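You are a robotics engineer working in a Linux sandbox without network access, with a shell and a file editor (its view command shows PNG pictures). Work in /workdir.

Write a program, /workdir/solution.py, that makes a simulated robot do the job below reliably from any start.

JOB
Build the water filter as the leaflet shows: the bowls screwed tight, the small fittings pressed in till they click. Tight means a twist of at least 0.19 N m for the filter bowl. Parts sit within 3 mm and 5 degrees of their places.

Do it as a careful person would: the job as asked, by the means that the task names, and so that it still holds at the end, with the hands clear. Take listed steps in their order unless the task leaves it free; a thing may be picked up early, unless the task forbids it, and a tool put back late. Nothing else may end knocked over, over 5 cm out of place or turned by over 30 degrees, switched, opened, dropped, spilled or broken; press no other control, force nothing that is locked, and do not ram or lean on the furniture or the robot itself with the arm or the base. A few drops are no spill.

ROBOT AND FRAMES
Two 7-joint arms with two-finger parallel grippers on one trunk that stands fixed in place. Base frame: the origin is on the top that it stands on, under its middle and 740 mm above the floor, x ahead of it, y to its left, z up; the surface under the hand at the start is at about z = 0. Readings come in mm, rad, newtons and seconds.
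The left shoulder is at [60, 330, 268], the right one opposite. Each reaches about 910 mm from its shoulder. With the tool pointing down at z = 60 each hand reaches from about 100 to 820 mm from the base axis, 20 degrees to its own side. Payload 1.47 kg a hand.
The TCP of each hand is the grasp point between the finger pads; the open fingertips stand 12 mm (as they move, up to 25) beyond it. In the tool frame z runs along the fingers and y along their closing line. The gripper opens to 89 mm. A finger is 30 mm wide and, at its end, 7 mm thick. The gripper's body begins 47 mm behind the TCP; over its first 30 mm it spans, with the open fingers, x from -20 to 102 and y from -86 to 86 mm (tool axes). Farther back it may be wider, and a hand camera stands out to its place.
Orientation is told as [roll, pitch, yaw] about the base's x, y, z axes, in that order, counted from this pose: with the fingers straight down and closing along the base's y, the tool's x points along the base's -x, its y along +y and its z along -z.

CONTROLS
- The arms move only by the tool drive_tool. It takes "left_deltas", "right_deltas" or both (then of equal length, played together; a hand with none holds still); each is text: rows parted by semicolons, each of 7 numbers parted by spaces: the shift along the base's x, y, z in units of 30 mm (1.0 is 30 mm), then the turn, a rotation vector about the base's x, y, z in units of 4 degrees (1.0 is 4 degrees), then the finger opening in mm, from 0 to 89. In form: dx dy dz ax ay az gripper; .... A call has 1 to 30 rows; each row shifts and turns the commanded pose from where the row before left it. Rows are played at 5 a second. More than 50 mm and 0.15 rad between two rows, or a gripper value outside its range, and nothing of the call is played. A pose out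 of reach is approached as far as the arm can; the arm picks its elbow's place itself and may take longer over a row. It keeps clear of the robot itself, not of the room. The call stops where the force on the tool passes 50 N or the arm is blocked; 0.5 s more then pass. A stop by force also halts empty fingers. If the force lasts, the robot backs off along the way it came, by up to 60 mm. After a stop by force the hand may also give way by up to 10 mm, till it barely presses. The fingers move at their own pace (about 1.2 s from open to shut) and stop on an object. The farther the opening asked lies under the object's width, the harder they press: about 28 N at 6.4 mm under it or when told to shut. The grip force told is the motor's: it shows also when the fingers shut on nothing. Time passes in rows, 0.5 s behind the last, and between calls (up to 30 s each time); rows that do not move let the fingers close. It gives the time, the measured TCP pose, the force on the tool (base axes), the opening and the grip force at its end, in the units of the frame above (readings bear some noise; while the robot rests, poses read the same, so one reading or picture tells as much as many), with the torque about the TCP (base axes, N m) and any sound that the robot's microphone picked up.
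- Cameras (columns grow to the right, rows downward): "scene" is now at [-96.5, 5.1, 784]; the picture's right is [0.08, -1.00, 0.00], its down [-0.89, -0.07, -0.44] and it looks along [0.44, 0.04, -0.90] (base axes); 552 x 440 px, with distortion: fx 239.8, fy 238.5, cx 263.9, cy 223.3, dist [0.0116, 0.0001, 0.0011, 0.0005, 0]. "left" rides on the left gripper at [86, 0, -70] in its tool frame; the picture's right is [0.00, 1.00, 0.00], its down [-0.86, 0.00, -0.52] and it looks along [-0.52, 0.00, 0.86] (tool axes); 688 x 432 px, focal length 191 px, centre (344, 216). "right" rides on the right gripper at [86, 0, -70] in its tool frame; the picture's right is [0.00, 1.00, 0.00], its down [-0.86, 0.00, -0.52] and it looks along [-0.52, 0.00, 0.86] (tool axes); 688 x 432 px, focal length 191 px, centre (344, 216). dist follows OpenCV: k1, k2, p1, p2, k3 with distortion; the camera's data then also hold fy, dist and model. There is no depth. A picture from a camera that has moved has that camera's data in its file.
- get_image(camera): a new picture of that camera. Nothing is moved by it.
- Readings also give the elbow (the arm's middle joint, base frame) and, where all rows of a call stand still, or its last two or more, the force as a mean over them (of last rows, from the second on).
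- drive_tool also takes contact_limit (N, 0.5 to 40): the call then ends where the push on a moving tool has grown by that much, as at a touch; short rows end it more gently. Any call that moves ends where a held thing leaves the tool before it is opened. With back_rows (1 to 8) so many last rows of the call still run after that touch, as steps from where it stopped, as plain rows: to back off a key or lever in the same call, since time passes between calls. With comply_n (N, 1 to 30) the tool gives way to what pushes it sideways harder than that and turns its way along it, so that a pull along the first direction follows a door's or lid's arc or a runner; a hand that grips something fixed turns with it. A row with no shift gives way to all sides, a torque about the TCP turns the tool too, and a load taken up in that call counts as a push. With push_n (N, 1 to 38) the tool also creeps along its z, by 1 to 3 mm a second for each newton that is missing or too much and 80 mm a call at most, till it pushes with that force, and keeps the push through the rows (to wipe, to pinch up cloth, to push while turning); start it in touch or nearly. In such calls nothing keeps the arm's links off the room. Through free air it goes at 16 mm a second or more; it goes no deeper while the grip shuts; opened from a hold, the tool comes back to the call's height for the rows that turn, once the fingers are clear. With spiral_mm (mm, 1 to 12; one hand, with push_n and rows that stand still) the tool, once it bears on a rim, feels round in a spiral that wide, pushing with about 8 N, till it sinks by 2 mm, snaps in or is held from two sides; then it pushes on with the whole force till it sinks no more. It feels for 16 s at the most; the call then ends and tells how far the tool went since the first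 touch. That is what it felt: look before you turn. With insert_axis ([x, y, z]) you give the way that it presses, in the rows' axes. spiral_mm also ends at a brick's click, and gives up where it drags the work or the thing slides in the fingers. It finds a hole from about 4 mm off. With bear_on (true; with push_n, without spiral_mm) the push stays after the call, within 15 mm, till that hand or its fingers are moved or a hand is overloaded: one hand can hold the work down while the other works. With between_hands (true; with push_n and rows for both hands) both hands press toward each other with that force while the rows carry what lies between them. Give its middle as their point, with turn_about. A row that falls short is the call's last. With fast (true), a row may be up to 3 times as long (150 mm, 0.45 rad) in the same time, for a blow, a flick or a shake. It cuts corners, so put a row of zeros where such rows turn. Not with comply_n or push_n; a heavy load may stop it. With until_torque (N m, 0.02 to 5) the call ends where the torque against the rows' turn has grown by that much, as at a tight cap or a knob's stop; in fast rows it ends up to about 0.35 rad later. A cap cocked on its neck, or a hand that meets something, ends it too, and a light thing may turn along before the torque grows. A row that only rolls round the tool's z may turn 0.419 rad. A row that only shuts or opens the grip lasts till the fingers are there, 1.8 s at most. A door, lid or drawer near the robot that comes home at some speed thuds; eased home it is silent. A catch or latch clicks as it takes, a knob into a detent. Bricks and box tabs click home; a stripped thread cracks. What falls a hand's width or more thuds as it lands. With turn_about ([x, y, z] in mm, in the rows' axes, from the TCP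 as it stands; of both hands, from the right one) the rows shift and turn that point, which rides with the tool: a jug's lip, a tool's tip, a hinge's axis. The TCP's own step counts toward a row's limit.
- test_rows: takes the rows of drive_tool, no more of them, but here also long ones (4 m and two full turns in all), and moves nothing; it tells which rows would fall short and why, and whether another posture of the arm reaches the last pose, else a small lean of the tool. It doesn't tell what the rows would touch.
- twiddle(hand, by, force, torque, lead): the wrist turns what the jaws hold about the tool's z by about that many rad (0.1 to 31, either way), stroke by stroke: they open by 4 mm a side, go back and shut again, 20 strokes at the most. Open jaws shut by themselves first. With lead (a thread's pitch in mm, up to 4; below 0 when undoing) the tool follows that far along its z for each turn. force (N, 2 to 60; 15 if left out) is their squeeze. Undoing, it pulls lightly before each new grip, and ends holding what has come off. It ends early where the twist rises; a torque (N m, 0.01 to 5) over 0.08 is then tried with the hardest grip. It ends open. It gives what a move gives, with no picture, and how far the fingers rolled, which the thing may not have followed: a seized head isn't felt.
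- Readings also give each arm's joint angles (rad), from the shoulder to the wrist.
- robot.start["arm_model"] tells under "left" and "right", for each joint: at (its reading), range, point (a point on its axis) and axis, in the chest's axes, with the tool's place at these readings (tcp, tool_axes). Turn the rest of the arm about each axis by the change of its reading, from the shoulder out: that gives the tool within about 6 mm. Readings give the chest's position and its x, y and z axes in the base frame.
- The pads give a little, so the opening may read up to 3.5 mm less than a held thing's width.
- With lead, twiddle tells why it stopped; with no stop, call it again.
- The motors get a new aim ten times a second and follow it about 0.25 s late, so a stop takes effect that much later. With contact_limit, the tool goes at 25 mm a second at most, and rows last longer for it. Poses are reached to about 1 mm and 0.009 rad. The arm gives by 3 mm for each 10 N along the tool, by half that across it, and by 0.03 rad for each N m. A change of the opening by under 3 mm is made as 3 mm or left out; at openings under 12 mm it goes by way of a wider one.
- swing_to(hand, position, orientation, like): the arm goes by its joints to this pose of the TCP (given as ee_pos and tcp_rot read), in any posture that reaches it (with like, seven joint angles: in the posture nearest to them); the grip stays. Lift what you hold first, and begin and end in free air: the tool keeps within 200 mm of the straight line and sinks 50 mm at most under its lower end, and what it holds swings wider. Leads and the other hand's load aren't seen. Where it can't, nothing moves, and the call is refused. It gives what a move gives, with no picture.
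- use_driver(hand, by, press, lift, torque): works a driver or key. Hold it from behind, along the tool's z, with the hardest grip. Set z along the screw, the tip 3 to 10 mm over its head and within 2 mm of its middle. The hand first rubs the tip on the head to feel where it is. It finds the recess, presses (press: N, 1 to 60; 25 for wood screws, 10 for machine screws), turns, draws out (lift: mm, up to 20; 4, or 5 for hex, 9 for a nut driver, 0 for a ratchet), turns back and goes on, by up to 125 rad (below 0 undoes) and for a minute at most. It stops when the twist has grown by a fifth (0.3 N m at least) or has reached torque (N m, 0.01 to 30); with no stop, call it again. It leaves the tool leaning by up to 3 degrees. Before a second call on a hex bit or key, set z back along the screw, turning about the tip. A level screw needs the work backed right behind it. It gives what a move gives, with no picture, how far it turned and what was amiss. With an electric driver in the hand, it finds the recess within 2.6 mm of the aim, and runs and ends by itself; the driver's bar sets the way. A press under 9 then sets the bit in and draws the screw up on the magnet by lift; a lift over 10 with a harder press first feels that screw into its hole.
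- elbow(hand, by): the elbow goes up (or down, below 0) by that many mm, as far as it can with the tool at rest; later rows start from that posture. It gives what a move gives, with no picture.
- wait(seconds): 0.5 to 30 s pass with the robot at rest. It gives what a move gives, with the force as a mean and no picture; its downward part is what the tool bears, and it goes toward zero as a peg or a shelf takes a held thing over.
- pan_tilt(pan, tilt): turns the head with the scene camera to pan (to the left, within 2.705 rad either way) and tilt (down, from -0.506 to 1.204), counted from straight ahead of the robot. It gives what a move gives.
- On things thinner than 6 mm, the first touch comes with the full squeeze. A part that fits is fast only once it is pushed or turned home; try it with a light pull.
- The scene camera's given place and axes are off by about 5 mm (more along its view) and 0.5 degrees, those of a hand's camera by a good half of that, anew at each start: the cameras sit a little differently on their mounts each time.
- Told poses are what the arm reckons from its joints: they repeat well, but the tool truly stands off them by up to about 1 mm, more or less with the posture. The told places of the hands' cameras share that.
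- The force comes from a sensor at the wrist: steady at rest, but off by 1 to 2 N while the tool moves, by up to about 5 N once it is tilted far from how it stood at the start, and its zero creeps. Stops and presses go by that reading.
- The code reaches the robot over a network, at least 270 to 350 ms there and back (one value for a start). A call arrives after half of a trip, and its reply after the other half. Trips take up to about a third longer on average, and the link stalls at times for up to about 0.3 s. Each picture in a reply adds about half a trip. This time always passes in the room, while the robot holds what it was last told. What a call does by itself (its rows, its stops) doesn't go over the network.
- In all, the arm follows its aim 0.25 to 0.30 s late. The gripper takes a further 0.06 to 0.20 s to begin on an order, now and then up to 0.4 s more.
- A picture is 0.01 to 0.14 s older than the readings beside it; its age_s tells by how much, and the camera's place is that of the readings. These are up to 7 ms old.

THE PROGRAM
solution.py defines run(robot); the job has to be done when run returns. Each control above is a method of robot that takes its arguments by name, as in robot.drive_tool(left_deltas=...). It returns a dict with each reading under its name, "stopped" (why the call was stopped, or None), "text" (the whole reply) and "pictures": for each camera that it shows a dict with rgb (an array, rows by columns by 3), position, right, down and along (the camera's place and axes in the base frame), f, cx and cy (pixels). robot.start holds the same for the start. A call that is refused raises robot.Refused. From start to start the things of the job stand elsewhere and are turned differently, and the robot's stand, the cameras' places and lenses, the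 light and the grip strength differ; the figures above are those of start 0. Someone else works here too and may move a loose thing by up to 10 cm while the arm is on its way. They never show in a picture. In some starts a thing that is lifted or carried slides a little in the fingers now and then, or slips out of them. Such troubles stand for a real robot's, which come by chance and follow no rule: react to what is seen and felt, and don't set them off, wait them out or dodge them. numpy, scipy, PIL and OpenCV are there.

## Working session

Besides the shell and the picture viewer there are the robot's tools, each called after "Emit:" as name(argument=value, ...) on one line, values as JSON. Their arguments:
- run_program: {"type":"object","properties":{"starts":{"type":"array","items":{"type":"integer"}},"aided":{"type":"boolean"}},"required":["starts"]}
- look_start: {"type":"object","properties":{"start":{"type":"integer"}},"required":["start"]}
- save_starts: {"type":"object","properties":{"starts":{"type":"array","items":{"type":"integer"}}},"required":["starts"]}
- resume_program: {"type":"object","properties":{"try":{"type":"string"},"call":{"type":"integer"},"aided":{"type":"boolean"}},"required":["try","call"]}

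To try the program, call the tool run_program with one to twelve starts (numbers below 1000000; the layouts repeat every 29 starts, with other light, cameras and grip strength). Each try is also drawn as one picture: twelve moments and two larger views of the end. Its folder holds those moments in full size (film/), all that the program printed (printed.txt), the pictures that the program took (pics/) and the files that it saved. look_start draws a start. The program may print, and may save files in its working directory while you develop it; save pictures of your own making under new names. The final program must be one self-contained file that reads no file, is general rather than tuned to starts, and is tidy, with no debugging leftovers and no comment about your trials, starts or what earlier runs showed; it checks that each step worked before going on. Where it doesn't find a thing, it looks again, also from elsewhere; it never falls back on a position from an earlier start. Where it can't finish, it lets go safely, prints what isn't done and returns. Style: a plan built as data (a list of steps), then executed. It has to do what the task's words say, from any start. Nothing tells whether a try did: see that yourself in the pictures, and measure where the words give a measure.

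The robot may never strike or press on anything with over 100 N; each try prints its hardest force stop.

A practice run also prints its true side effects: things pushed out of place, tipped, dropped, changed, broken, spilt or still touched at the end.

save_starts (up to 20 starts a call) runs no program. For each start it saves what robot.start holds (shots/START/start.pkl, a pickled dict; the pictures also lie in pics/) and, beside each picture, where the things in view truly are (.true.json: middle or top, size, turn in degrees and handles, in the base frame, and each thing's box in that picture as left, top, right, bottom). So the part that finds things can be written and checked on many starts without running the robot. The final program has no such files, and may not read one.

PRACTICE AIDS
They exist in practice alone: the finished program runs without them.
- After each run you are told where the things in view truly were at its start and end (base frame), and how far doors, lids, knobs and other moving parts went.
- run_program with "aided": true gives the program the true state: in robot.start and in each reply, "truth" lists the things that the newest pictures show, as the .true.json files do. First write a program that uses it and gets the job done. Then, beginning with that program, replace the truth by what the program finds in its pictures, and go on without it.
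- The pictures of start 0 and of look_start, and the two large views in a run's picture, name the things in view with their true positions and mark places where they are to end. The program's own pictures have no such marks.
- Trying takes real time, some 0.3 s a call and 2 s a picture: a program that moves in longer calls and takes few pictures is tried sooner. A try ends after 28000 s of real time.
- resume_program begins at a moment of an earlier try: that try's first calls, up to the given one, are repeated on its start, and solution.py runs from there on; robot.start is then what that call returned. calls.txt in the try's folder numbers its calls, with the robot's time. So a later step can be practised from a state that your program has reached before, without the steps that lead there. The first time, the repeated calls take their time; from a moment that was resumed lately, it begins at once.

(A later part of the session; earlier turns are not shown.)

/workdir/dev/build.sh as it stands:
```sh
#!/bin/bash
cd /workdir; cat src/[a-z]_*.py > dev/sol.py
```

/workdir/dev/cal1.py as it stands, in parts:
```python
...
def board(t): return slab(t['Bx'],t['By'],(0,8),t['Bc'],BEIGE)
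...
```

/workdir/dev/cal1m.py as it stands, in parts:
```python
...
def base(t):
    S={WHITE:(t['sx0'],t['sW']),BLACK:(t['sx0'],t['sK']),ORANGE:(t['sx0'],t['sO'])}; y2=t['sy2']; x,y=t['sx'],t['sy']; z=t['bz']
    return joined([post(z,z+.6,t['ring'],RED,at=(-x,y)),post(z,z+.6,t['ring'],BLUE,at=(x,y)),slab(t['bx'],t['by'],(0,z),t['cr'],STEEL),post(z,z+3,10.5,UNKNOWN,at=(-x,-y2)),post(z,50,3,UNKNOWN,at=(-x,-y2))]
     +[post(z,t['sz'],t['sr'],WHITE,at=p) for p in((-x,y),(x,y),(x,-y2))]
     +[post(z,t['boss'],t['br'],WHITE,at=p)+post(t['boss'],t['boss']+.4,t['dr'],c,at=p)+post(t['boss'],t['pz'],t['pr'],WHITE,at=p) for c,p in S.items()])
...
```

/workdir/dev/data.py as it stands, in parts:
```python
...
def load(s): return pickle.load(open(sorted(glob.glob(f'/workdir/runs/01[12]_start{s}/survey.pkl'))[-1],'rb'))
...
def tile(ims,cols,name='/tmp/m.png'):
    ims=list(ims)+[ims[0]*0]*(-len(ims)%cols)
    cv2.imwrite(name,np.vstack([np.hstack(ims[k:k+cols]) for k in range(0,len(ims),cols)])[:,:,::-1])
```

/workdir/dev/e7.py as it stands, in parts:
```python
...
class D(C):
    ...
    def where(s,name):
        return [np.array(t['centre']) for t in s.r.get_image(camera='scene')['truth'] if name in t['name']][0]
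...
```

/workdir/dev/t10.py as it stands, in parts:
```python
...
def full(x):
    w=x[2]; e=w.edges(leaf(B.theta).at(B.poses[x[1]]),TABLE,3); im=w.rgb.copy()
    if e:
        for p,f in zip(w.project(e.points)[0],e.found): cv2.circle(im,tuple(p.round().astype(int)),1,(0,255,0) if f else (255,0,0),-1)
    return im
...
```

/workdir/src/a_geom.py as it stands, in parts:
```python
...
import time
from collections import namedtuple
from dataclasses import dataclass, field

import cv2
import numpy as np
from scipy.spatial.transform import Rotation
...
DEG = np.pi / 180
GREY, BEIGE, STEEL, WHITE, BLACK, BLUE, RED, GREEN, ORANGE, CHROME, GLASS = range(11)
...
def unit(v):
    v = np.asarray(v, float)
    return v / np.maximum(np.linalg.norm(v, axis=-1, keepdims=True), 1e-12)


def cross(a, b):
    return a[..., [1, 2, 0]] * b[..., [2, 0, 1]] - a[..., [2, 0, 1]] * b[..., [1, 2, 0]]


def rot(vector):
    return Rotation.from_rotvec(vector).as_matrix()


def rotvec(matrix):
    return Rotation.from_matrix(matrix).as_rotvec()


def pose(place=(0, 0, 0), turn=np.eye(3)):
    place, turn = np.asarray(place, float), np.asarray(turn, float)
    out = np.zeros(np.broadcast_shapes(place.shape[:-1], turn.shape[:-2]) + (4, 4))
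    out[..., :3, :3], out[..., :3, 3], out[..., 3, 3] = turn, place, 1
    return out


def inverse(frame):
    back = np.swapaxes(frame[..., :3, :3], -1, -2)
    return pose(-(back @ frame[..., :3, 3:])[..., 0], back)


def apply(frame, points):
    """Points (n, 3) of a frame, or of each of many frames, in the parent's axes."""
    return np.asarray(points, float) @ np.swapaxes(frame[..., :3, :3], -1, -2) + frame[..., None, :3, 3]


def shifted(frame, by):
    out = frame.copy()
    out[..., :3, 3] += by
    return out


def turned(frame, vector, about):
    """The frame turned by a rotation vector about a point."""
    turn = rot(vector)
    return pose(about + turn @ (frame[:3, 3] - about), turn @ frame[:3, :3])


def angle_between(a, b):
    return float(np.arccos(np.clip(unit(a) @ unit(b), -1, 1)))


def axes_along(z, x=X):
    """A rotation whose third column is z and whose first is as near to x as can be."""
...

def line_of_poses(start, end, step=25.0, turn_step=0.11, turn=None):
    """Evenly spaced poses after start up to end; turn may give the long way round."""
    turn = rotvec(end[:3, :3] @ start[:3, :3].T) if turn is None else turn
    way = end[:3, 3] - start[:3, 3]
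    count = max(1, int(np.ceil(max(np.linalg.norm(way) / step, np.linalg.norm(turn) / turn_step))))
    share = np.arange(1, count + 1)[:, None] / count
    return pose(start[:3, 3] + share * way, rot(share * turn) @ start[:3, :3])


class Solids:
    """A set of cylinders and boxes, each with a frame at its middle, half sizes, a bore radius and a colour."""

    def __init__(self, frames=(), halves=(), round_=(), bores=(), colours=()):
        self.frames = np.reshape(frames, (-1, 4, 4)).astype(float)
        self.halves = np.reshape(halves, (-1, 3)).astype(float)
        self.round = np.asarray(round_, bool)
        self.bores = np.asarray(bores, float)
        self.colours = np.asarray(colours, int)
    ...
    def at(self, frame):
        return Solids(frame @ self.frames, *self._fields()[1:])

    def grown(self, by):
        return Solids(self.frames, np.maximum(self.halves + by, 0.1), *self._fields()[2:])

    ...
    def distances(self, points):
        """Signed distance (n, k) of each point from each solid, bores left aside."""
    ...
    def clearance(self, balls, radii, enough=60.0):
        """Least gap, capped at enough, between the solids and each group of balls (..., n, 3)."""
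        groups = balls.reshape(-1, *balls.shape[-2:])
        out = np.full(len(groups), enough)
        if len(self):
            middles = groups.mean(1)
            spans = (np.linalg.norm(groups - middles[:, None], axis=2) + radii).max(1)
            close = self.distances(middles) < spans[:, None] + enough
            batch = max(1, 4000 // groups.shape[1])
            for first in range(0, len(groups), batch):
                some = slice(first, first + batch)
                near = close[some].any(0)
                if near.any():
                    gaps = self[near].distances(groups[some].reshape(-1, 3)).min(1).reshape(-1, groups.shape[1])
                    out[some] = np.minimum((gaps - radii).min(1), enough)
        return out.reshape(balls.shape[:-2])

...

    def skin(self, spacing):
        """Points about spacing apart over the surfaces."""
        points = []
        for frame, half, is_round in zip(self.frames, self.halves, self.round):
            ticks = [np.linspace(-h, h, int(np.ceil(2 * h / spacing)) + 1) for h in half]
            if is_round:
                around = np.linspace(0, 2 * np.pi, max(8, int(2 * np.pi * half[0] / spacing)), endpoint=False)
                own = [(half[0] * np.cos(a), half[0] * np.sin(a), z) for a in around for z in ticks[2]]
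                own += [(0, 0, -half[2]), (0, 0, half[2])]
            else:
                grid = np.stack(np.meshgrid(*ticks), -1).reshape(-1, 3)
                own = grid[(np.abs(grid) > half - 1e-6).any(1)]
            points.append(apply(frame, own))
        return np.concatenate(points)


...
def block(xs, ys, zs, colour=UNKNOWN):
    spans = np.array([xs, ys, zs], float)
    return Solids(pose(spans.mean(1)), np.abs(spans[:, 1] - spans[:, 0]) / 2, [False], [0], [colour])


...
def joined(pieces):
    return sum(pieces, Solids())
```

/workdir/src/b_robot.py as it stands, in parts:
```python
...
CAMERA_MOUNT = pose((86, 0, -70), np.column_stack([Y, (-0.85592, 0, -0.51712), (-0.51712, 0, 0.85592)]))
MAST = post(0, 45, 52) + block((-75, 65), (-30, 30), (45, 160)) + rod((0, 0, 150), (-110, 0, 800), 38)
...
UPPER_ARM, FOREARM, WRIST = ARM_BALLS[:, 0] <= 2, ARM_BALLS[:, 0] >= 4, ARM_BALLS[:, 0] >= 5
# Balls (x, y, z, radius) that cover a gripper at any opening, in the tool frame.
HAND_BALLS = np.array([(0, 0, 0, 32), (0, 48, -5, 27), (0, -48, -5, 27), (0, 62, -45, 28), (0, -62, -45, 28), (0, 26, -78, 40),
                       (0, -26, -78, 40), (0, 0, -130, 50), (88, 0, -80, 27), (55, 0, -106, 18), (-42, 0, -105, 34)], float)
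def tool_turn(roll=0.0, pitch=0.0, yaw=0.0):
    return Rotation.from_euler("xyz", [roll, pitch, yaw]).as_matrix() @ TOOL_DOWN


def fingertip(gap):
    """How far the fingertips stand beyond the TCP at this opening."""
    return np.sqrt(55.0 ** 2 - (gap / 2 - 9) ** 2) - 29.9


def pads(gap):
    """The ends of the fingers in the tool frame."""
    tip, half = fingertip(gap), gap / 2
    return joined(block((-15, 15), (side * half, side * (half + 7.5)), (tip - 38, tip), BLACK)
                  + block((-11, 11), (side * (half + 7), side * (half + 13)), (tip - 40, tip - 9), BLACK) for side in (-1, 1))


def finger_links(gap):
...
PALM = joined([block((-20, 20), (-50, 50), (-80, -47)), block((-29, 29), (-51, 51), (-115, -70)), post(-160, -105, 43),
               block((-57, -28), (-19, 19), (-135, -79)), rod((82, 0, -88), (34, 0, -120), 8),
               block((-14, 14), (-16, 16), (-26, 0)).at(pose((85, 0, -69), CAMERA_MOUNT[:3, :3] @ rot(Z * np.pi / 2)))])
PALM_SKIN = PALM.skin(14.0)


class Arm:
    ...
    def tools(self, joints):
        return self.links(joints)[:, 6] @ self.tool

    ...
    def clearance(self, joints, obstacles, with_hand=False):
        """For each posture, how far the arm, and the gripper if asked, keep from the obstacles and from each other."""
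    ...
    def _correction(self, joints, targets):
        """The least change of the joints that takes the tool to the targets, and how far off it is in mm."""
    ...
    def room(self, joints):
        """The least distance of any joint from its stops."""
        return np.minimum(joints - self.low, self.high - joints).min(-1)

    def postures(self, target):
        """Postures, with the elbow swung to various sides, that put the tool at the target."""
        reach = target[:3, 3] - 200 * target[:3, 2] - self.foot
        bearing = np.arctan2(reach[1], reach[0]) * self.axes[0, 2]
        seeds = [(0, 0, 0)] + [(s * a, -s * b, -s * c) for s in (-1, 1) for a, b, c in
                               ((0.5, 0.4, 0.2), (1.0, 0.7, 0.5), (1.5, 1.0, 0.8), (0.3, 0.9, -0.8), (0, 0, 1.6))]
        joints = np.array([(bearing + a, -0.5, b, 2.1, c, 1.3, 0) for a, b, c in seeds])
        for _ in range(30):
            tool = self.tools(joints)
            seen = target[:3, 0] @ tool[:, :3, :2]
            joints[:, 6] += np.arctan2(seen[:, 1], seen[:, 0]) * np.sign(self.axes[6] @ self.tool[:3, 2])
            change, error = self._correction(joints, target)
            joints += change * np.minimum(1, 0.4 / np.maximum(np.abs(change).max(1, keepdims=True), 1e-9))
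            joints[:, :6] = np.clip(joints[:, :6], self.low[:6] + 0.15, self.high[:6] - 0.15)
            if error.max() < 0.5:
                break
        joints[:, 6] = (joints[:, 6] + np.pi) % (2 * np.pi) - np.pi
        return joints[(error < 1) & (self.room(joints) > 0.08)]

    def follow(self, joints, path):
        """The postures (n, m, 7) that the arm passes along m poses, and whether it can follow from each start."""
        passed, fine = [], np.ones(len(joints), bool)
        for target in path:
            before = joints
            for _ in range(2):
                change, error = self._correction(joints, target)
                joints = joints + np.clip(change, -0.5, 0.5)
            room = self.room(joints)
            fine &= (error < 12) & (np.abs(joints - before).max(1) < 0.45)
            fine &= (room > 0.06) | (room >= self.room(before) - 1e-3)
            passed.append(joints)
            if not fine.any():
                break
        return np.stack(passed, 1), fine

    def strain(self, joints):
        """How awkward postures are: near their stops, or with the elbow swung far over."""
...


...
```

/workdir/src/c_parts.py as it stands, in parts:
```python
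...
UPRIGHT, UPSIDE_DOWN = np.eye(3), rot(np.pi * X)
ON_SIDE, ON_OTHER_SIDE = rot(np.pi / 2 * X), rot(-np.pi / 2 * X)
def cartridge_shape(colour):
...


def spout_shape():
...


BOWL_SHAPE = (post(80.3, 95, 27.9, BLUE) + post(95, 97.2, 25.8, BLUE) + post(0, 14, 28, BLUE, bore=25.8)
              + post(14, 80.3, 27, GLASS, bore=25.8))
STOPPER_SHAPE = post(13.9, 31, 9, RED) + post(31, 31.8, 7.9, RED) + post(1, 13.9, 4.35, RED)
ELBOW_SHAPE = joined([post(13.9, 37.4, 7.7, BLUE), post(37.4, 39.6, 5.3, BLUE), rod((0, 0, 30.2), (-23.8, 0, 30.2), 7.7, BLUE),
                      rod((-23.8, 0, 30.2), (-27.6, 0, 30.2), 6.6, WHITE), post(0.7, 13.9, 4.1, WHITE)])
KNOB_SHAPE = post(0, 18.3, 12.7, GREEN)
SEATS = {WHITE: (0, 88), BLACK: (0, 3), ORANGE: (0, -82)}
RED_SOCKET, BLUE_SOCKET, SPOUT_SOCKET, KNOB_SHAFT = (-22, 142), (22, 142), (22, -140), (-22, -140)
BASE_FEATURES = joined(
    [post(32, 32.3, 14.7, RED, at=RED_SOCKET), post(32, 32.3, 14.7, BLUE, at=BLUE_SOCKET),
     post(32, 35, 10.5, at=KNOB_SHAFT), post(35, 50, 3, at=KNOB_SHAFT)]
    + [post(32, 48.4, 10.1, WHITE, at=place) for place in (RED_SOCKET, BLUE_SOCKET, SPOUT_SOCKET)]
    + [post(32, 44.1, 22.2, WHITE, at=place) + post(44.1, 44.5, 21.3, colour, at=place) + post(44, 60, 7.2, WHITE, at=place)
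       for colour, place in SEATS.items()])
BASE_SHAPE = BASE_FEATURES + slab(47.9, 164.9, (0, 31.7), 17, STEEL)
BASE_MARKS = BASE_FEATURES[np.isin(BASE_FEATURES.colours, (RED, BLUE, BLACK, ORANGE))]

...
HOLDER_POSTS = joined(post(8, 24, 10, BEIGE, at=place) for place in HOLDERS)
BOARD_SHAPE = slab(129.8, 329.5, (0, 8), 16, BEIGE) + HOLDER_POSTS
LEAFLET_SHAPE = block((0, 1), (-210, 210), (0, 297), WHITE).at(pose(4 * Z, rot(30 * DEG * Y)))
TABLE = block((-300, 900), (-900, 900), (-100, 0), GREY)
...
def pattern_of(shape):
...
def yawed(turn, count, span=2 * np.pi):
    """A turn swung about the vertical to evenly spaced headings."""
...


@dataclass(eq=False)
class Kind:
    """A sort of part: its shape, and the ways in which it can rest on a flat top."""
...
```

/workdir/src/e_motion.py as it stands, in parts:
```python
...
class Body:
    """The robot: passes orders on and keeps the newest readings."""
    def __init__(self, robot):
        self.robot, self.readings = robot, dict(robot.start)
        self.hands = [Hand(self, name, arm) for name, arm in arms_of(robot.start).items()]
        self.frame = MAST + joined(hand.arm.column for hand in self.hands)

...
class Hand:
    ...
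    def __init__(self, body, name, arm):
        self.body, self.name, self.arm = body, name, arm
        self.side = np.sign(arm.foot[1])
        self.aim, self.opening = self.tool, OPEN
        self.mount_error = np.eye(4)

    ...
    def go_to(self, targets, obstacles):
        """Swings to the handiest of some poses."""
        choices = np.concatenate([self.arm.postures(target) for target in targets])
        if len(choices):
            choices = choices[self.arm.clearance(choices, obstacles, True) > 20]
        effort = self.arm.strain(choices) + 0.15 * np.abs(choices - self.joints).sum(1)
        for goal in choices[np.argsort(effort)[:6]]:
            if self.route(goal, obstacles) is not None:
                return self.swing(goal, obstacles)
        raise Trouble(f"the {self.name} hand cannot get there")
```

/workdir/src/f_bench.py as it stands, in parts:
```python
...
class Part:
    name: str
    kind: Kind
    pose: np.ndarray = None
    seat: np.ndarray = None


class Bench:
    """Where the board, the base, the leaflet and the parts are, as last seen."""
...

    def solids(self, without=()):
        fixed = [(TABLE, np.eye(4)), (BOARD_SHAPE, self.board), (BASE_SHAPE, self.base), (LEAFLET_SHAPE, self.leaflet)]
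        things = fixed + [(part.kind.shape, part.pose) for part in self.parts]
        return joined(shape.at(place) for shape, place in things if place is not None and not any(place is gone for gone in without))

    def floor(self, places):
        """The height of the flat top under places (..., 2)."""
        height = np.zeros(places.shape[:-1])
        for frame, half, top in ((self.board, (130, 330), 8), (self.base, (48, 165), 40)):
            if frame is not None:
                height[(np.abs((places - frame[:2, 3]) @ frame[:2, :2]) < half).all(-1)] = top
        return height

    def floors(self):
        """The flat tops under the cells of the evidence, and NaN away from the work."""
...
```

```bash
cd /workdir
python3 - <<'E'
s=open('src/a_geom.py').read()
a=s.index('def line_of_poses'); b=s.index('class Solids')
s=s[:a]+'''def line_of_poses(start, end, step=25.0, turn_step=0.11):
    """Evenly spaced poses after start up to end."""
    turn, way = rotvec(end[:3, :3] @ start[:3, :3].T), end[:3, 3] - start[:3, 3]
    count = max(1, int(np.ceil(max(np.linalg.norm(way) / step, np.linalg.norm(turn) / turn_step))))
    share = np.arange(1, count + 1)[:, None] / count
    return pose(start[:3, 3] + share * way, rot(share * turn) @ start[:3, :3])


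def through(poses, **steps):
    """The poses along straight legs from the first to the last."""
    return np.concatenate([line_of_poses(a, b, **steps) for a, b in zip(poses, poses[1:])])


def least_turn(a, b):
    """The rotation vector that takes one direction to another by the shortest way."""
    return unit(cross(a, b)) * angle_between(a, b)


'''+s[b:]
s=s.replace('''    def skin(self, spacing):''','''    def beads(self):
        """Balls (n, 4) strung along the axes of the cylinders."""
        return np.array([(*(frame[:3, 3] + z * frame[:3, 2]), half[0]) for frame, half in zip(self.frames, self.halves)
                         for z in np.linspace(-half[2], half[2], int(1.6 * half[2] / half[0]) + 2)])

    def skin(self, spacing):''')
open('src/a_geom.py','w').write(s)
s=open('src/b_robot.py').read()
s=s.replace('''PALM_SKIN = PALM.skin(14.0)
''','''PALM_SKIN = PALM.skin(18.0)
PALM_SKIN = PALM_SKIN[PALM.distances(PALM_SKIN).min(1) > -0.5]


@cache
def finger_balls(shut, wide):
    """Balls (n, 4) over the fingers as they move between two openings."""
    narrow = pads(shut).skin(10.0)
    points = np.vstack([pads(wide).skin(10.0), narrow[narrow[:, 2] > fingertip(shut) - 1]])
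    return np.vstack([np.pad(points, ((0, 0), (0, 1))), finger_links(wide).beads() + (0, 0, 0, 2)])


def hand_clearance(tools, shut, wide, obstacles, enough=6.0):
    """How far the gripper keeps from the obstacles at each pose, beyond an allowance round its body."""
    balls, gaps = finger_balls(shut, wide), np.full(len(tools), enough)
    for points, radii in ((balls[:, :3], balls[:, 3]), (PALM_SKIN, 7.0)):
        free = np.flatnonzero(gaps > 0)
        for some in np.array_split(free, len(free) // 500 + 1):
            gaps[some] = np.minimum(gaps[some], obstacles.clearance(apply(tools[some], points), radii, enough))
    return gaps
''')
a=s.index('    def postures('); b=s.index('    def follow(')
s=s[:a]+'''    def postures(self, targets):
        """Postures, with the elbow swung to various sides, that reach the targets, and the number of each one's target."""
        which = np.repeat(np.arange(len(targets)), len(SEEDS))
        aims, joints = np.asarray(targets)[which], np.tile(SEEDS, (len(targets), 1))
        reach = aims[:, :3, 3] - 200 * aims[:, :3, 2] - self.foot
        joints[:, 0] += np.arctan2(reach[:, 1], reach[:, 0]) * self.axes[0, 2]
        errors = np.full(len(joints), np.inf)
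        for _ in range(24):
            busy = errors > 0.5
            if not busy.any():
                break
            some = joints[busy]
            seen = np.einsum("ni,nij->nj", aims[busy, :3, 0], self.tools(some)[:, :3, :2])
            some[:, 6] += np.arctan2(seen[:, 1], seen[:, 0]) * np.sign(self.axes[6] @ self.tool[:3, 2])
            change, errors[busy] = self._correction(some, aims[busy])
            some += change * np.minimum(1, 0.4 / np.maximum(np.abs(change).max(1, keepdims=True), 1e-9))
            some[:, :6] = np.clip(some[:, :6], self.low[:6] + 0.15, self.high[:6] - 0.15)
            joints[busy] = some
        joints[:, 6] = (joints[:, 6] + np.pi) % (2 * np.pi) - np.pi
        found = (errors < 1) & (self.room(joints) > 0.08)
        return joints[found], which[found]

'''+s[b:]
s=s.replace('''# Balls (x, y, z, radius) that cover a gripper''','''SEEDS = np.array([(side * a, -0.5, -side * b, 2.1, -side * c, 1.3, 0) for side in (-1, 1) for a, b, c in
                  ((0.1, 0.1, 0), (0.6, 0.5, 0.3), (1.3, 0.9, 0.7), (0.3, 0.9, -0.8), (0, 0, 1.6))])
# Balls (x, y, z, radius) that cover a gripper''')
open('src/b_robot.py','w').write(s)
s=open('src/a_geom.py').read()
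s=s.replace("from dataclasses import dataclass, field\n","from dataclasses import dataclass, field\nfrom functools import cache\nfrom itertools import islice, product\n")
open('src/a_geom.py','w').write(s)
s=open('src/e_motion.py').read()
s=s.replace("choices = np.concatenate([self.arm.postures(target) for target in targets])","choices = self.arm.postures(targets)[0]")
open('src/e_motion.py','w').write(s)
s=open('src/c_parts.py').read()
a=s.index('@dataclass(eq=False)\nclass Kind')
s=s[:a]+'''# Where the pads may press: a line through the part, the way the jaws close, the width there, and how much of the line they need.
Hold = namedtuple("Hold", "start end closing width needed")


@dataclass(eq=False)
class Kind:
    """A sort of part: its shape, the ways in which it can rest on a flat top, and where it can be held."""
    shape: Solids
    rests: np.ndarray
    holds: list
    fits_holder: bool = False
    reversible: bool = False
    sure: float = 0.75

    def __post_init__(self):
        self.skin, self.pattern = self.shape.skin(5.0), pattern_of(self.shape)
        self.middle = (self.skin.max(0) + self.skin.min(0)) / 2
        self.round = np.abs(self.shape.frames[:, :2, 3]).max() < 1

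    def lowest(self, turn):
        """How far the lowest point lies above the origin when the part is turned so."""
        frames, halves = self.shape.frames, self.shape.halves
        upright = np.abs(frames[:, :3, 2] @ turn[2])
        return (frames[:, :3, 3] @ turn[2] - halves[:, 2] * upright - halves[:, 0] * np.sqrt(np.maximum(1 - upright ** 2, 0))).min()

    def resting(self, turn, spot):
        """The pose in which the part, turned so, rests with its middle over a spot."""
        return pose(spot - (*(turn[:2] @ self.middle), self.lowest(turn)), turn)

    def alike(self, frame):
        """The poses in which the part fills the same space."""
        if not self.round:
            return frame[None]
        turn = axes_along(frame[:3, 2], cross(Z, frame[:3, 2]) if abs(frame[2, 2]) < 0.9 else X)
        ends = [np.eye(4)] + [turned(np.eye(4), np.pi * Y, self.middle)] * self.reversible
        return np.concatenate([pose(frame[:3, 3], turn) @ end @ pose(turn=yawed(UPRIGHT, 24)) for end in ends])


ROLLED, FLAT = yawed(ON_SIDE, 24), np.concatenate([yawed(ON_SIDE, 24), yawed(ON_OTHER_SIDE, 24)])
CARTRIDGES = {colour: Kind(cartridge_shape(colour), np.concatenate([[UPRIGHT], ROLLED[:12]]),
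                           [Hold(2 * Z, 70 * Z, X, 35.0, 19)], reversible=True) for colour in SEATS}
BOWL = Kind(BOWL_SHAPE, np.concatenate([[UPRIGHT, UPSIDE_DOWN], yawed(ON_SIDE, 36)]), [Hold(2 * Z, 95 * Z, X, 56.0, 22)])
STOPPER = Kind(STOPPER_SHAPE, np.concatenate([[UPSIDE_DOWN], ROLLED]), [Hold(14 * Z, 31.5 * Z, X, 18.5, 9)], fits_holder=True)
ELBOW = Kind(ELBOW_SHAPE, FLAT, [Hold((-10, 0, 24), (-10, 0, 36.5), X, 35.5, 9.5), Hold((-3, 0, 22), (-3, 0, 37), Y, 15.5, 12)],
             fits_holder=True)
KNOB = Kind(KNOB_SHAPE, np.concatenate([[UPRIGHT, UPSIDE_DOWN], ROLLED[::2]]), [Hold(1 * Z, 18 * Z, X, 25.5, 9)])
SPOUT = Kind(spout_shape(), np.concatenate([yawed(ON_SIDE, 48), yawed(ON_OTHER_SIDE, 48)]),
             [Hold((-5, 0, 92), (-5, 0, 120), Y, 9.5, 22), Hold(40 * Z, 95 * Z, X, 9.5, 10)], fits_holder=True, sure=0.5)
'''
open('src/c_parts.py','w').write(s)
E
cat > src/g_plan.py <<'E'
# ---------------------------------------------------------------------------------------------------- planning a move

MOST_LEAN = 66 * DEG
PICK_PLAY, DROP_PLAY = 12.0, 7.0
Grasps = namedtuple("Grasps", "frames widths costs groups")
Move = namedtuple("Move", "hand start goal grasp width posture hover height spin cost")


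@cache
def grasps_of(kind):
    """Tool poses in the part's frame that hold it; those of one group differ only by a shift."""
    found = []
    leans = np.array([0, 15, 30, 38, 45, 52, 60, 75, 90, 105, 120, 135, 150, 165]) * DEG
    leans = np.r_[leans, np.pi] if kind.round else np.r_[leans, np.pi, -leans[1:]]
    for group, (hold, lean, flip) in enumerate(product(kind.holds, leans, (1, -1))):
        line, tip, beside = np.linspace(hold.start, hold.end, 24), fingertip(hold.width), cross(hold.closing, Z)
        length = line[-1, 2] - line[0, 2]
        way = np.sin(lean) * beside - np.cos(lean) * Z
        turn = np.column_stack([cross(flip * hold.closing, way), flip * hold.closing, way])
        grid = product(np.arange(-14, length + 15, max(3, length / 9)), np.arange(-18, 19, 2 if hold.width < 30 or length < 30 else 4))
        frames = pose([line[0] + along * Z + across * beside - (tip - 12) * way for along, across in grid], turn)
        x, _, z = np.moveaxis(apply(inverse(frames), line), 2, 0)
        inset = np.minimum(np.minimum(14 - np.abs(x), tip - z), z - tip + 31)
        covered, deepest = (inset > 0).mean(1) * length, inset.max(1)
        frames, covered, deepest = (values[(covered >= hold.needed) & (deepest > 4.5)] for values in (frames, covered, deepest))
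        skins = apply(inverse(frames), kind.shape.skin(7.0))
        free = (PALM + finger_links(hold.width)).clearance(skins, 0.0, 5.0) > 3
        free &= pads(hold.width + 3).clearance(skins, 0.0, 5.0) > 0
        lever = np.linalg.norm(frames[:, :3, 3] + (tip - 14) * way - kind.middle, axis=1)
        costs = 0.9 * (1 - np.minimum(covered / min(length, 28), 1)) + 0.06 * (14 - deepest) + lever / 150
        found += [(frames[k], hold.width, costs[k], group) for k in np.flatnonzero(free)]
    return Grasps(*map(np.array, zip(*found)))


def sweep(start, end, spin=0):
    """Tool poses from start to end along which the lean and the heading each change evenly; spin adds full turns."""
    leans = [least_turn(-Z, frame[:3, 2]) for frame in (start, end)]
    first, last = (rot(-lean) @ frame[:3, :3] for lean, frame in zip(leans, (start, end)))
    heading, way = rotvec(last @ first.T)[2] + 2 * np.pi * spin, end[:3, 3] - start[:3, 3]
    count = int(max(np.linalg.norm(way) / 25, (abs(heading) + np.linalg.norm(leans[1] - leans[0])) / 0.12)) + 1
    share = np.arange(1, count + 1)[:, None] / count
    return pose(start[:3, 3] + share * way, rot(leans[0] + share * (leans[1] - leans[0])) @ rot(share * heading * Z) @ first)


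def at_height(frame, height):
    return shifted(frame, (height - frame[2, 3]) * Z)


class Planner:
    """Finds grasps, postures and ways by which a hand can take a part from one pose to another."""

    def __init__(self, body, bench):
        self.body, self.bench = body, bench

    def obstacles(self, hand, part=None):
        other = self.body.other(hand)
        return self.bench.obstacles(part) + self.body.frame + other.arm.solids(other.parked)

    def moves(self, part, starts, goals, most_lean=MOST_LEAN):
        """Yields the moves from any of the starts to any of the goals, the best first."""
        grasps, near = grasps_of(part.kind), self.bench.obstacles(part) + self.body.frame
        picks, places = starts[None] @ grasps.frames[:, None], goals[None] @ grasps.frames[:, None]
        can_pick, can_place = -picks[..., 2, 2] > np.cos(MOST_LEAN), -places[..., 2, 2] > np.cos(most_lean)
        pick_costs = self._costs(picks, can_pick & can_place.any(1)[:, None], grasps.widths, PICK_PLAY, near)
        place_costs = self._costs(places, can_place & np.isfinite(pick_costs).any(1)[:, None], grasps.widths, DROP_PLAY, near)
        choices = []
        for group in np.unique(grasps.groups[np.isfinite(place_costs).any(1)]):
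            members = np.flatnonzero(grasps.groups == group)
            totals = grasps.costs[members, None, None] + pick_costs[members, :, None] + place_costs[members, None]
            choices += [(totals[:, a, b].min(), members[totals[:, a, b].argmin()], group, a, b)
                        for a, b in np.argwhere(np.isfinite(totals).any(0))]
        if not choices:
            return
        costs, *numbers = np.array(choices).T
        number, group, a, b = np.array(numbers, int)
        swing = np.linalg.norm(rotvec(picks[number, a, :3, :3] @ np.swapaxes(places[number, b, :3, :3], 1, 2)), axis=1)
        totals = np.array([costs + 0.12 * swing + 0.25 * (hand is not self.body.active)
                           + self._strains(hand, part, picks[number, a], group * len(starts) + a)
                           + self._strains(hand, part, places[number, b], group * len(goals) + b) for hand in self.body.hands])
        tries = Counter()
        for side, k in zip(*np.unravel_index(np.argsort(totals, None), totals.shape)):
            keys = (side, "pick", group[k], a[k]), (side, "place", group[k], b[k])
            if np.isinf(totals[side, k]) or tries.total() > 150:
                return
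            if max(tries[key] for key in keys) < 4:
                tries.update(keys)
                move = Move(self.body.hands[side], starts[a[k]], goals[b[k]], grasps.frames[number[k]], grasps.widths[number[k]],
                            None, None, None, None, totals[side, k])
                if move := self._worked_out(part, move):
                    yield move

    @staticmethod
    def _costs(tools, wanted, widths, play, obstacles):
        """How unwelcome each tool pose (grasp, part pose) is for its lean and for its nearness to other things."""
        gaps = np.zeros(wanted.shape)
        for width in np.unique(widths):
            some = wanted & (widths == width)[:, None]
            gaps[some] = hand_clearance(tools[some], width, width + play, obstacles)
        return np.where(gaps > 0.9, 0.6 * (1 + tools[..., 2, 2]) + 0.9 * np.exp(-np.maximum(gaps, 0) / 2), np.inf)

    def _strains(self, hand, part, tools, keys):
        """How awkward it is for the arm to reach each pose; poses with one key count as the same."""
        _, firsts, back = np.unique(keys, return_index=True, return_inverse=True)
        joints, which = hand.arm.postures(tools[firsts])
        strains = np.full(len(firsts), np.inf)
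        if len(joints):
            gaps = hand.arm.clearance(joints, self.obstacles(hand, part))
            np.minimum.at(strains, which[gaps > 8], (0.5 * hand.arm.strain(joints) + np.exp(-gaps / 15))[gaps > 8])
        return strains[back]

    def _worked_out(self, part, move):
        """The move with its heights and the arm's first posture filled in, or None where there is no free way."""
        arm, obstacles = move.hand.arm, self.obstacles(move.hand, part)
        pick, place = move.start @ move.grasp, move.goal @ move.grasp
        hover = self.clear_above(pick, obstacles + part.kind.shape.at(move.start))
        leave = self.clear_above(place, obstacles + part.kind.shape.at(move.goal))
        down, up = line_of_poses(hover, pick, 12), line_of_poses(place, leave, 12)
        if min(hand_clearance(down, move.width, move.width + PICK_PLAY, obstacles).min(),
               hand_clearance(up, move.width, move.width + DROP_PLAY, obstacles).min()) < 0.8:
            return None
        starts = arm.postures([hover])[0]
        held = apply(inverse(move.grasp), part.kind.shape.skin(12.0))
        heading = rotvec(sweep(pick, place)[0, :3, :3] @ pick[:3, :3].T)[2]
        for spin in (0, -np.sign(heading)):
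            for height in max(pick[2, 3], place[2, 3] + 15) + np.arange(35, 200, 25):
                across = sweep(at_height(pick, height), at_height(place, height), spin)
                if (obstacles.clearance(apply(across, held), 0.0).min() > 16
                        and hand_clearance(across, move.width, move.width, obstacles, 12.0).min() > 10):
                    break
            else:
                continue
            path = np.concatenate([through([hover, pick, at_height(pick, height)], step=40), across,
                                   through([across[-1], place, leave], step=40)])
            passed, fine = arm.follow(starts, path)
            if fine.any():
                passed = passed[fine]
                gaps = arm.clearance(passed.reshape(-1, 7), obstacles).reshape(len(passed), -1).min(1)
                effort = arm.strain(passed).max(1) + 2 * np.exp(-gaps / 15) + 0.03 * np.abs(starts[fine] - move.hand.joints).sum(1)
                best = np.where(gaps > 8, effort, np.inf).argmin()
                if gaps[best] > 8:
                    return move._replace(posture=starts[fine][best], hover=hover, height=height, spin=spin)
        return None

    @staticmethod
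    def clear_above(tool, obstacles):
        """The lowest pose straight above the tool's from which the open hand can swing."""
        above = shifted(np.tile(tool, (14, 1, 1)), np.arange(60, 270, 15)[:, None] * Z)
        gaps = obstacles.clearance(apply(above, HAND_BALLS[:, :3]), HAND_BALLS[:, 3], 26.0)
        return above[gaps.argmax()]

    def spots(self, part):
        """Places on a flat top with room round them, the best first."""
        places = np.array(list(product(np.arange(140, 470, 15.0), np.arange(-500, 501, 15.0))))
        radius = np.linalg.norm(part.kind.skin - part.kind.middle, axis=1).max() + 12
        floors = self.bench.floor(places[:, None] + radius * yawed(UPRIGHT, 12)[:, :2, 0])
        spots = np.column_stack([places, floors[:, 0]])[(np.ptp(floors, axis=1) == 0) & (floors[:, 0] < 20)]
        things = self.bench.obstacles(part, flat=False) + self.body.frame
        gaps = things.clearance((spots + 20 * Z)[:, None], 0.0, 110.0)
        worth = gaps - 0.08 * np.linalg.norm(spots - part.pose[:3, 3], axis=1) - 0.25 * np.abs(spots[:, 0] - 320)
        worth[gaps < radius + 10] = -np.inf
        while np.isfinite(worth).any():
            best = spots[worth.argmax()]
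            yield best
            worth[np.linalg.norm(spots - best, axis=1) < 110] = -np.inf

    def direct(self, part, seat):
        kind = part.kind
        return next(self.moves(part, kind.alike(part.pose), kind.alike(seat)[:24]), None)

    def by_way_of_a_spot(self, part, seat):
        """A move that sets the part down so that the next one can take it to its seat."""
        kind = part.kind
        for spot in islice(self.spots(part), 4):
            upright = [pose for turn in kind.rests[:1] if turn[2, 2] > 0.9 for pose in kind.alike(kind.resting(turn, spot))[:24]]
            lying = [kind.resting(turn, spot) for turn in (ROLLED if kind.round else FLAT)]
            for starts in (upright, lying)[not upright:]:
                for onward in islice(self.moves(part, np.array(starts), kind.alike(seat)[:24]), 1 if starts is upright else 3):
                    if move := next(self.moves(part, kind.alike(part.pose), kind.alike(onward.start)), None):
                        return move
        return None

    def aside(self, part):
        """Any move that sets the part down where there is room."""
        kind = part.kind
        for spot in islice(self.spots(part), 3):
            turns = [turn for turn in kind.rests if turn[2, 2] > -0.9]
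            goals = np.concatenate([kind.alike(kind.resting(turn, spot))[:24] if turn[2, 2] > 0.9 else [kind.resting(turn, spot)] for turn in turns])
            if move := next(self.moves(part, kind.alike(part.pose), goals), None):
                return move
        return None
E
sed -i 's/^from collections import namedtuple/from collections import Counter, namedtuple/' src/a_geom.py
python3 - <<'E'
s=open('/workdir/src/f_bench.py').read()
a=s.index('    def solids('); b=s.index('    def floor(')
s=s[:a]+'''    def solids(self, without=()):
        """All that is known, as it looks, but for the things at the given poses."""
        fixed = [(TABLE, np.eye(4)), (BOARD_SHAPE, self.board), (BASE_SHAPE, self.base), (LEAFLET_SHAPE, self.leaflet)]
        things = fixed + [(part.kind.shape, part.pose) for part in self.parts]
        return joined(shape.at(place) for shape, place in things if place is not None and not any(place is gone for gone in without))

    def obstacles(self, without=None, flat=True):
        """All that must not be touched, a little enlarged; flat takes in the table and the board."""
        things = [(HOLDER_POSTS.grown(1), self.board), (BASE_BULK, self.base), (LEAFLET_BULK, self.leaflet), (WALL, self.board)]
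        things += [(TABLE, np.eye(4)), (BOARD_BULK, self.board)] * flat
        things += [(part.kind.shape.grown(1 if part.seated else 3), part.pose) for part in self.parts if part is not without]
        return joined(shape.at(place) for shape, place in things if place is not None)

'''+s[b:]
s=s.replace("    seat: np.ndarray = None\n","    seated: bool = False\n")
open('/workdir/src/f_bench.py','w').write(s)
s=open('/workdir/src/c_parts.py').read()
s=s.replace("BASE_MARKS =","BASE_BULK = BASE_FEATURES + block((-48, 48), (-165, 165), (0, 32))\nBASE_MARKS =")
s=s.replace("LEAFLET_SHAPE =","BOARD_BULK = block((-130, 130), (-330, 330), (-8, 8))\nLEAFLET_SHAPE =")
s=s.replace("TABLE =","LEAFLET_BULK = (LEAFLET_SHAPE + block((130, 195), (-210, 210), (0, 260))).grown(10)\nWALL = block((400, 500), (-900, 900), (0, 900))\nTABLE =")
open('/workdir/src/c_parts.py','w').write(s)
s=open('/workdir/src/e_motion.py').read()
s=s.replace("        self.frame = MAST","        self.active = None\n        self.frame = MAST").replace("self.mount_error = np.eye(4)","self.mount, self.parked = CAMERA_MOUNT, self.joints")
open('/workdir/src/e_motion.py','w').write(s)
E
cd dev; ./build.sh; cat > plan.py <<'E'
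from data import *
import json,sys
NAMES={'filter bowl':BOWL,'orange cartridge':CARTRIDGES[ORANGE],'black cartridge':CARTRIDGES[BLACK],'white cartridge':CARTRIDGES[WHITE],'flush stopper':STOPPER,'inlet elbow':ELBOW,'flow knob':KNOB,'filter spout':SPOUT}
class Fake:
    def __init__(s,st): s.start=st
def world(s,seed=0):
    rng=np.random.default_rng(seed+s); st=pickle.load(open(f'../shots/{s%29}/start.pkl','rb')); th={}
    for c in ['scene','left','right']:
        for t in json.load(open(f'../shots/{s%29}/pics/000_{c}.true.json'))['things']: th[(t['name'],tuple(t['centre']))]=t
    body=Body(Fake(st)); parts=[]; b=Bench(parts)
    for t in th.values():
        c=np.array(t['centre'],float); n=t['name']
        if 'base' in n: b.base=pose((c[0],c[1],8)); b.board=pose((c[0]+62,c[1],0))
        elif 'leaf' in n: R=rot(Z*(t['yaw']+90)*DEG); b.leaflet=pose(np.r_[c[:2],0]-96*R[:,0],R)
        elif n in NAMES:
            k=NAMES[n]
            if k is SPOUT: R=rot(Z*np.pi/2)@rot(-Y*t['tilt']*DEG)
            elif t['tilt']==0: R=rot(Z*(np.pi/2 if k is ELBOW else 0))
            elif t['tilt']==180: R=UPSIDE_DOWN
            elif k is ELBOW: R=rot(Z*rng.uniform(0,7))@[ON_SIDE,ON_OTHER_SIDE][rng.integers(2)]
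            else: R=rot(Z*(t['yaw']*DEG+np.pi*rng.integers(2)))@ON_SIDE
            P=pose(c-R@(k.middle+(1.85*Z if k is KNOB else 0)),R); parts.append(Part(n,k,P))
    for h in body.hands:
        q=h.arm.postures([pose((90,h.side*620,330),tool_turn(yaw=y)) for y in np.arange(8)*np.pi/4])[0]; h.parked=q[h.arm.strain(q).argmin()]
    return body,b
def desc(m):
    A,B=m.start@m.grasp,m.goal@m.grasp
    return '%s l%.0f>%.0f@%.0f h%.0f c%.1f'%(m.hand.name[0],np.arccos(-A[2,2].clip(-1,1))/DEG,np.arccos(-B[2,2].clip(-1,1))/DEG,np.arctan2(-B[1,2],-B[0,2])/DEG,m.height,m.cost)
STAGES=[[(CARTRIDGES[c],(*p,44)) for c,p in SEATS.items()],[(BOWL,(*p,40)) for p in SEATS.values()],[(ELBOW,(*BLUE_SOCKET,34))],[(STOPPER,(*RED_SOCKET,34))],[(KNOB,(*KNOB_SHAFT,38))],[(SPOUT,(*SPOUT_SOCKET,34))]]
def solve(s):
    body,b=world(s); P=Planner(body,b); line=f'{s}:'; t00=time.process_time()
    for stage in STAGES:
        for k,seat in stage:
            seat=b.base@pose(seat); ps=[p for p in b.parts if p.kind is k and not p.seated]
            if not ps: continue
            p=min(ps,key=lambda p:np.linalg.norm(p.pose[:3,3]-seat[:3,3])); line+=' | '+p.name.split()[0 if 'cartr' in p.name else 1][:2]
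            for n in range(3):
                m=P.direct(p,seat)
                if m: line+=' '+desc(m); break
                m=P.by_way_of_a_spot(p,seat); tag=' VIA '
                if not m: m=P.aside(p); tag=' ASIDE '
                if not m: line+=' FAIL'; break
                line+=tag+desc(m)+' %s;'%m.goal[:2,3].round(); p.pose=m.goal
            p.pose=seat; p.seated=True
            if m: body.active=m.hand
    print(line,'t%.0f'%(time.process_time()-t00),flush=True)
if __name__=='__main__':
    t=time.process_time(); print({n:len(grasps_of(k).frames) for n,k in NAMES.items()},time.process_time()-t,len(PALM_SKIN),len(finger_balls(18.,30.)))
    for s in map(int,sys.argv[1:]): solve(s)
E
export OMP_NUM_THREADS=1 OPENBLAS_NUM_THREADS=1; timeout 550 python3 plan.py 0 1
```

```text
{'filter bowl': 748, 'orange cartridge': 1104, 'black cartridge': 1104, 'white cartridge': 1104, 'flush stopper': 3470, 'inlet elbow': 9454, 'flow knob': 3476, 'filter spout': 5311} 10.645523553 259 228Traceback (most recent call last):
  File "/workdir/dev/plan.py", line 49, in <module>
    for s in map(int,sys.argv[1:]): solve(s)
                                    ~~~~~^^^
  File "/workdir/dev/plan.py", line 38, in solve
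    m=P.direct(p,seat)
  File "/workdir/dev/sol.py", line 1196, in direct
    return next(self.moves(part, kind.alike(part.pose), kind.alike(seat)[:24]), None)
  File "/workdir/dev/sol.py", line 1092, in moves
    pick_costs = self._costs(picks, can_pick & can_place.any(1)[:, None], grasps.widths, PICK_PLAY, near)
  File "/workdir/dev/sol.py", line 1126, in _costs
    gaps[some] = hand_clearance(tools[some], width, width + play, obstacles)
                 ~~~~~~~~~~~~~~^^^^^^^^^^^^^^^^^^^^^^^^^^^^^^^^^^^^^^^^^^^^^
  File "/workdir/dev/sol.py", line 346, in hand_clearance
    gaps[some] = np.minimum(gaps[some], obstacles.clearance(apply(tools[some], points), radii, enough))
                                        ~~~~~~~~~~~~~~~~~~~^^^^^^^^^^^^^^^^^^^^^^^^^^^^^^^^^^^^^^^^^^^
  File "/workdir/dev/sol.py", line 159, in clearance
    close = self.distances(middles) < spans[:, None] + enough
            ~~~~~~~~~~~~~~^^^^^^^^^
  File "/workdir/dev/sol.py", line 143, in distances
    local = np.abs(self._local(np.asarray(points, np.float32)))
                   ~~~~~~~~~~~^^^^^^^^^^^^^^^^^^^^^^^^^^^^^^^^
  File "/workdir/dev/sol.py", line 139, in _local
    return flat.reshape(len(points), -1, 3) - np.einsum("kij,ki->kj", turns, self.frames[:, :3, 3]).astype(points.dtype)
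           ~~~~~~~~~~~~^^^^^^^^^^^^^^^^^^^^
ValueError: cannot reshape array of size 0 into shape (0,newaxis,3)
```

```bash
cd /workdir; python3 - <<'E'
s=open('src/g_plan.py').read()
a=s.index('        skins = apply(inverse(frames), kind.shape.skin(7.0))'); b=s.index('    return Grasps(')
s=s[:a]+'''        skins = apply(inverse(frames), outside)
        free = (body.clearance(skins, 0.0, 5.0) > 3) & (jaws.clearance(skins, 0.0, 5.0) > 0)
        lever = np.linalg.norm(frames[:, :3, 3] + (tip - 14) * way - kind.middle, axis=1)
        costs = 0.9 * (1 - np.minimum(covered / min(length, 28), 1)) + 0.06 * (14 - deepest) + lever / 150
        frames, costs = frames[free], costs[free]
        reach = frames[:, :3, 3] @ np.transpose([np.sign(way @ axis + 1e-6) * axis for axis in (beside, Z)])
        kept = []
        for k in np.argsort(costs):
            if not any((reach[j] < reach[k] + max(1, length / 12)).all() for j in kept):
                kept.append(k)
        found += [(frames[k], hold.width, costs[k], group) for k in kept]
'''+s[b:]
s=s.replace("    found = []\n    leans","    found, outside = [], kind.shape.skin(9.0)\n    leans")
s=s.replace("        length = line[-1, 2] - line[0, 2]\n","        length, body, jaws = line[-1, 2] - line[0, 2], PALM + finger_links(hold.width), pads(hold.width + 3)\n")
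s=s.replace("max(3, length / 9)), np.arange(-18, 19, 2 if hold.width < 30 or length < 30 else 4))","max(2, length / 14)), np.arange(-18, 19, 1.5 if length < 30 else 3))")
s=s.replace("frames = pose([line[0] + along * Z + across * beside - (tip - 12) * way for along, across in grid], turn)","frames = pose(line[0] + np.array(list(grid)) @ (Z, beside) - (tip - 12) * way, turn)")
open('src/g_plan.py','w').write(s)
s=open('src/a_geom.py').read()
s=s.replace("        if len(self):\n            middles","        if len(self) and len(groups):\n            middles")
open('src/a_geom.py','w').write(s)
E
cd dev; ./build.sh; export OMP_NUM_THREADS=1 OPENBLAS_NUM_THREADS=1; timeout 550 python3 -m cProfile -s tottime plan.py 0 1 | head -24 | cut -c1-700
```

```text
{'filter bowl': 152, 'orange cartridge': 246, 'black cartridge': 246, 'white cartridge': 246, 'flush stopper': 1906, 'inlet elbow': 5614, 'flow knob': 1850, 'filter spout': 762} 16.476601705 259 228
0: | wh l l30>60@-30 h150 c1.7 | bl l l15>15@-45 h196 c0.3 | or l l45>45@-135 h147 c1.5 | bo VIA l l15>0@-60 h185 c0.8 [ 344. -317.]; l l38>52@0 h227 c0.8 | bo l l15>15@-75 h225 c0.4 | bo r l52>38@-15 h210 c1.2 | el ASIDE r l15>15@-30 h212 c1.9 [ 308. -121.]; ASIDE l l0>0@150 h86 c1.3 [ 308. -121.]; ASIDE l l0>0@150 h86 c1.3 [ 308. -121.]; | st ASIDE l l0>0@-165 h80 c0.9 [439. 486.]; ASIDE l l0>0@-165 h80 c0.9 [439. 486.]; ASIDE l l0>0@-165 h80 c0.9 [439. 486.]; | kn l l0>0@-180 h203 c1.1 | sp l l4>0@-180 h207 c0.6 t103
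1: | wh l l15>15@-45 h146 c0.5 | bl l l38>38@-30 h208 c0.5 | or FAIL | bo l l30>60@45 h201 c1.2 | bo l l0>0@-180 h225 c0.3 | bo r l38>52@-45 h202 c1.2 | el ASIDE l l15>15@-0 h79 c2.2 [340. 500.]; ASIDE l l15>15@-0 h79 c2.0 [340. 500.]; ASIDE l l15>15@-0 h79 c2.0 [340. 500.]; | st l l30>60@-165 h177 c3.7 | kn l l0>0@-180 h203 c1.3 | sp l l4>0@-180 h207 c0.6 t147
         20015870 function calls (19988462 primitive calls) in 267.379 seconds

   Ordered by: internal time

   ncalls  tottime  percall  cumtime  percall filename:lineno(function)
   119423   61.564    0.001   82.184    0.001 sol.py:141(distances)
  1468195   55.971    0.000   55.971    0.000 {method 'reduce' of 'numpy.ufunc' objects}
    70282   28.473    0.000   34.780    0.000 sol.py:367(links)
    56418   20.765    0.000   53.396    0.001 sol.py:399(_correction)
   119423   15.391    0.000   18.253    0.000 sol.py:136(_local)
    12691   11.585    0.001  157.678    0.012 sol.py:152(clearance)
    14623   11.010    0.001   11.111    0.001 sol.py:60(apply)
   224870    6.281    0.000   19.008    0.000 _linalg.py:2623(norm)
    56418    4.920    0.000    6.266    0.000 _linalg.py:382(solve)
    87162    4.086    0.000    6.190    0.000 sol.py:48(pose)
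    70377    3.168    0.000    3.168    0.000 sol.py:36(cross)
  1255901    2.544    0.000    2.544    0.000 {built-in method numpy.asarray}
      673    2.356    0.004   55.004    0.082 sol.py:417(postures)
   600943    2.285    0.000    4.330    0.000 sol.py:1062(<genexpr>)
      147    2.275    0.015  249.496    1.697 sol.py:1092(moves)
   641610    2.078    0.000    2.078    0.000 sol.py:128(<genexpr>)
```

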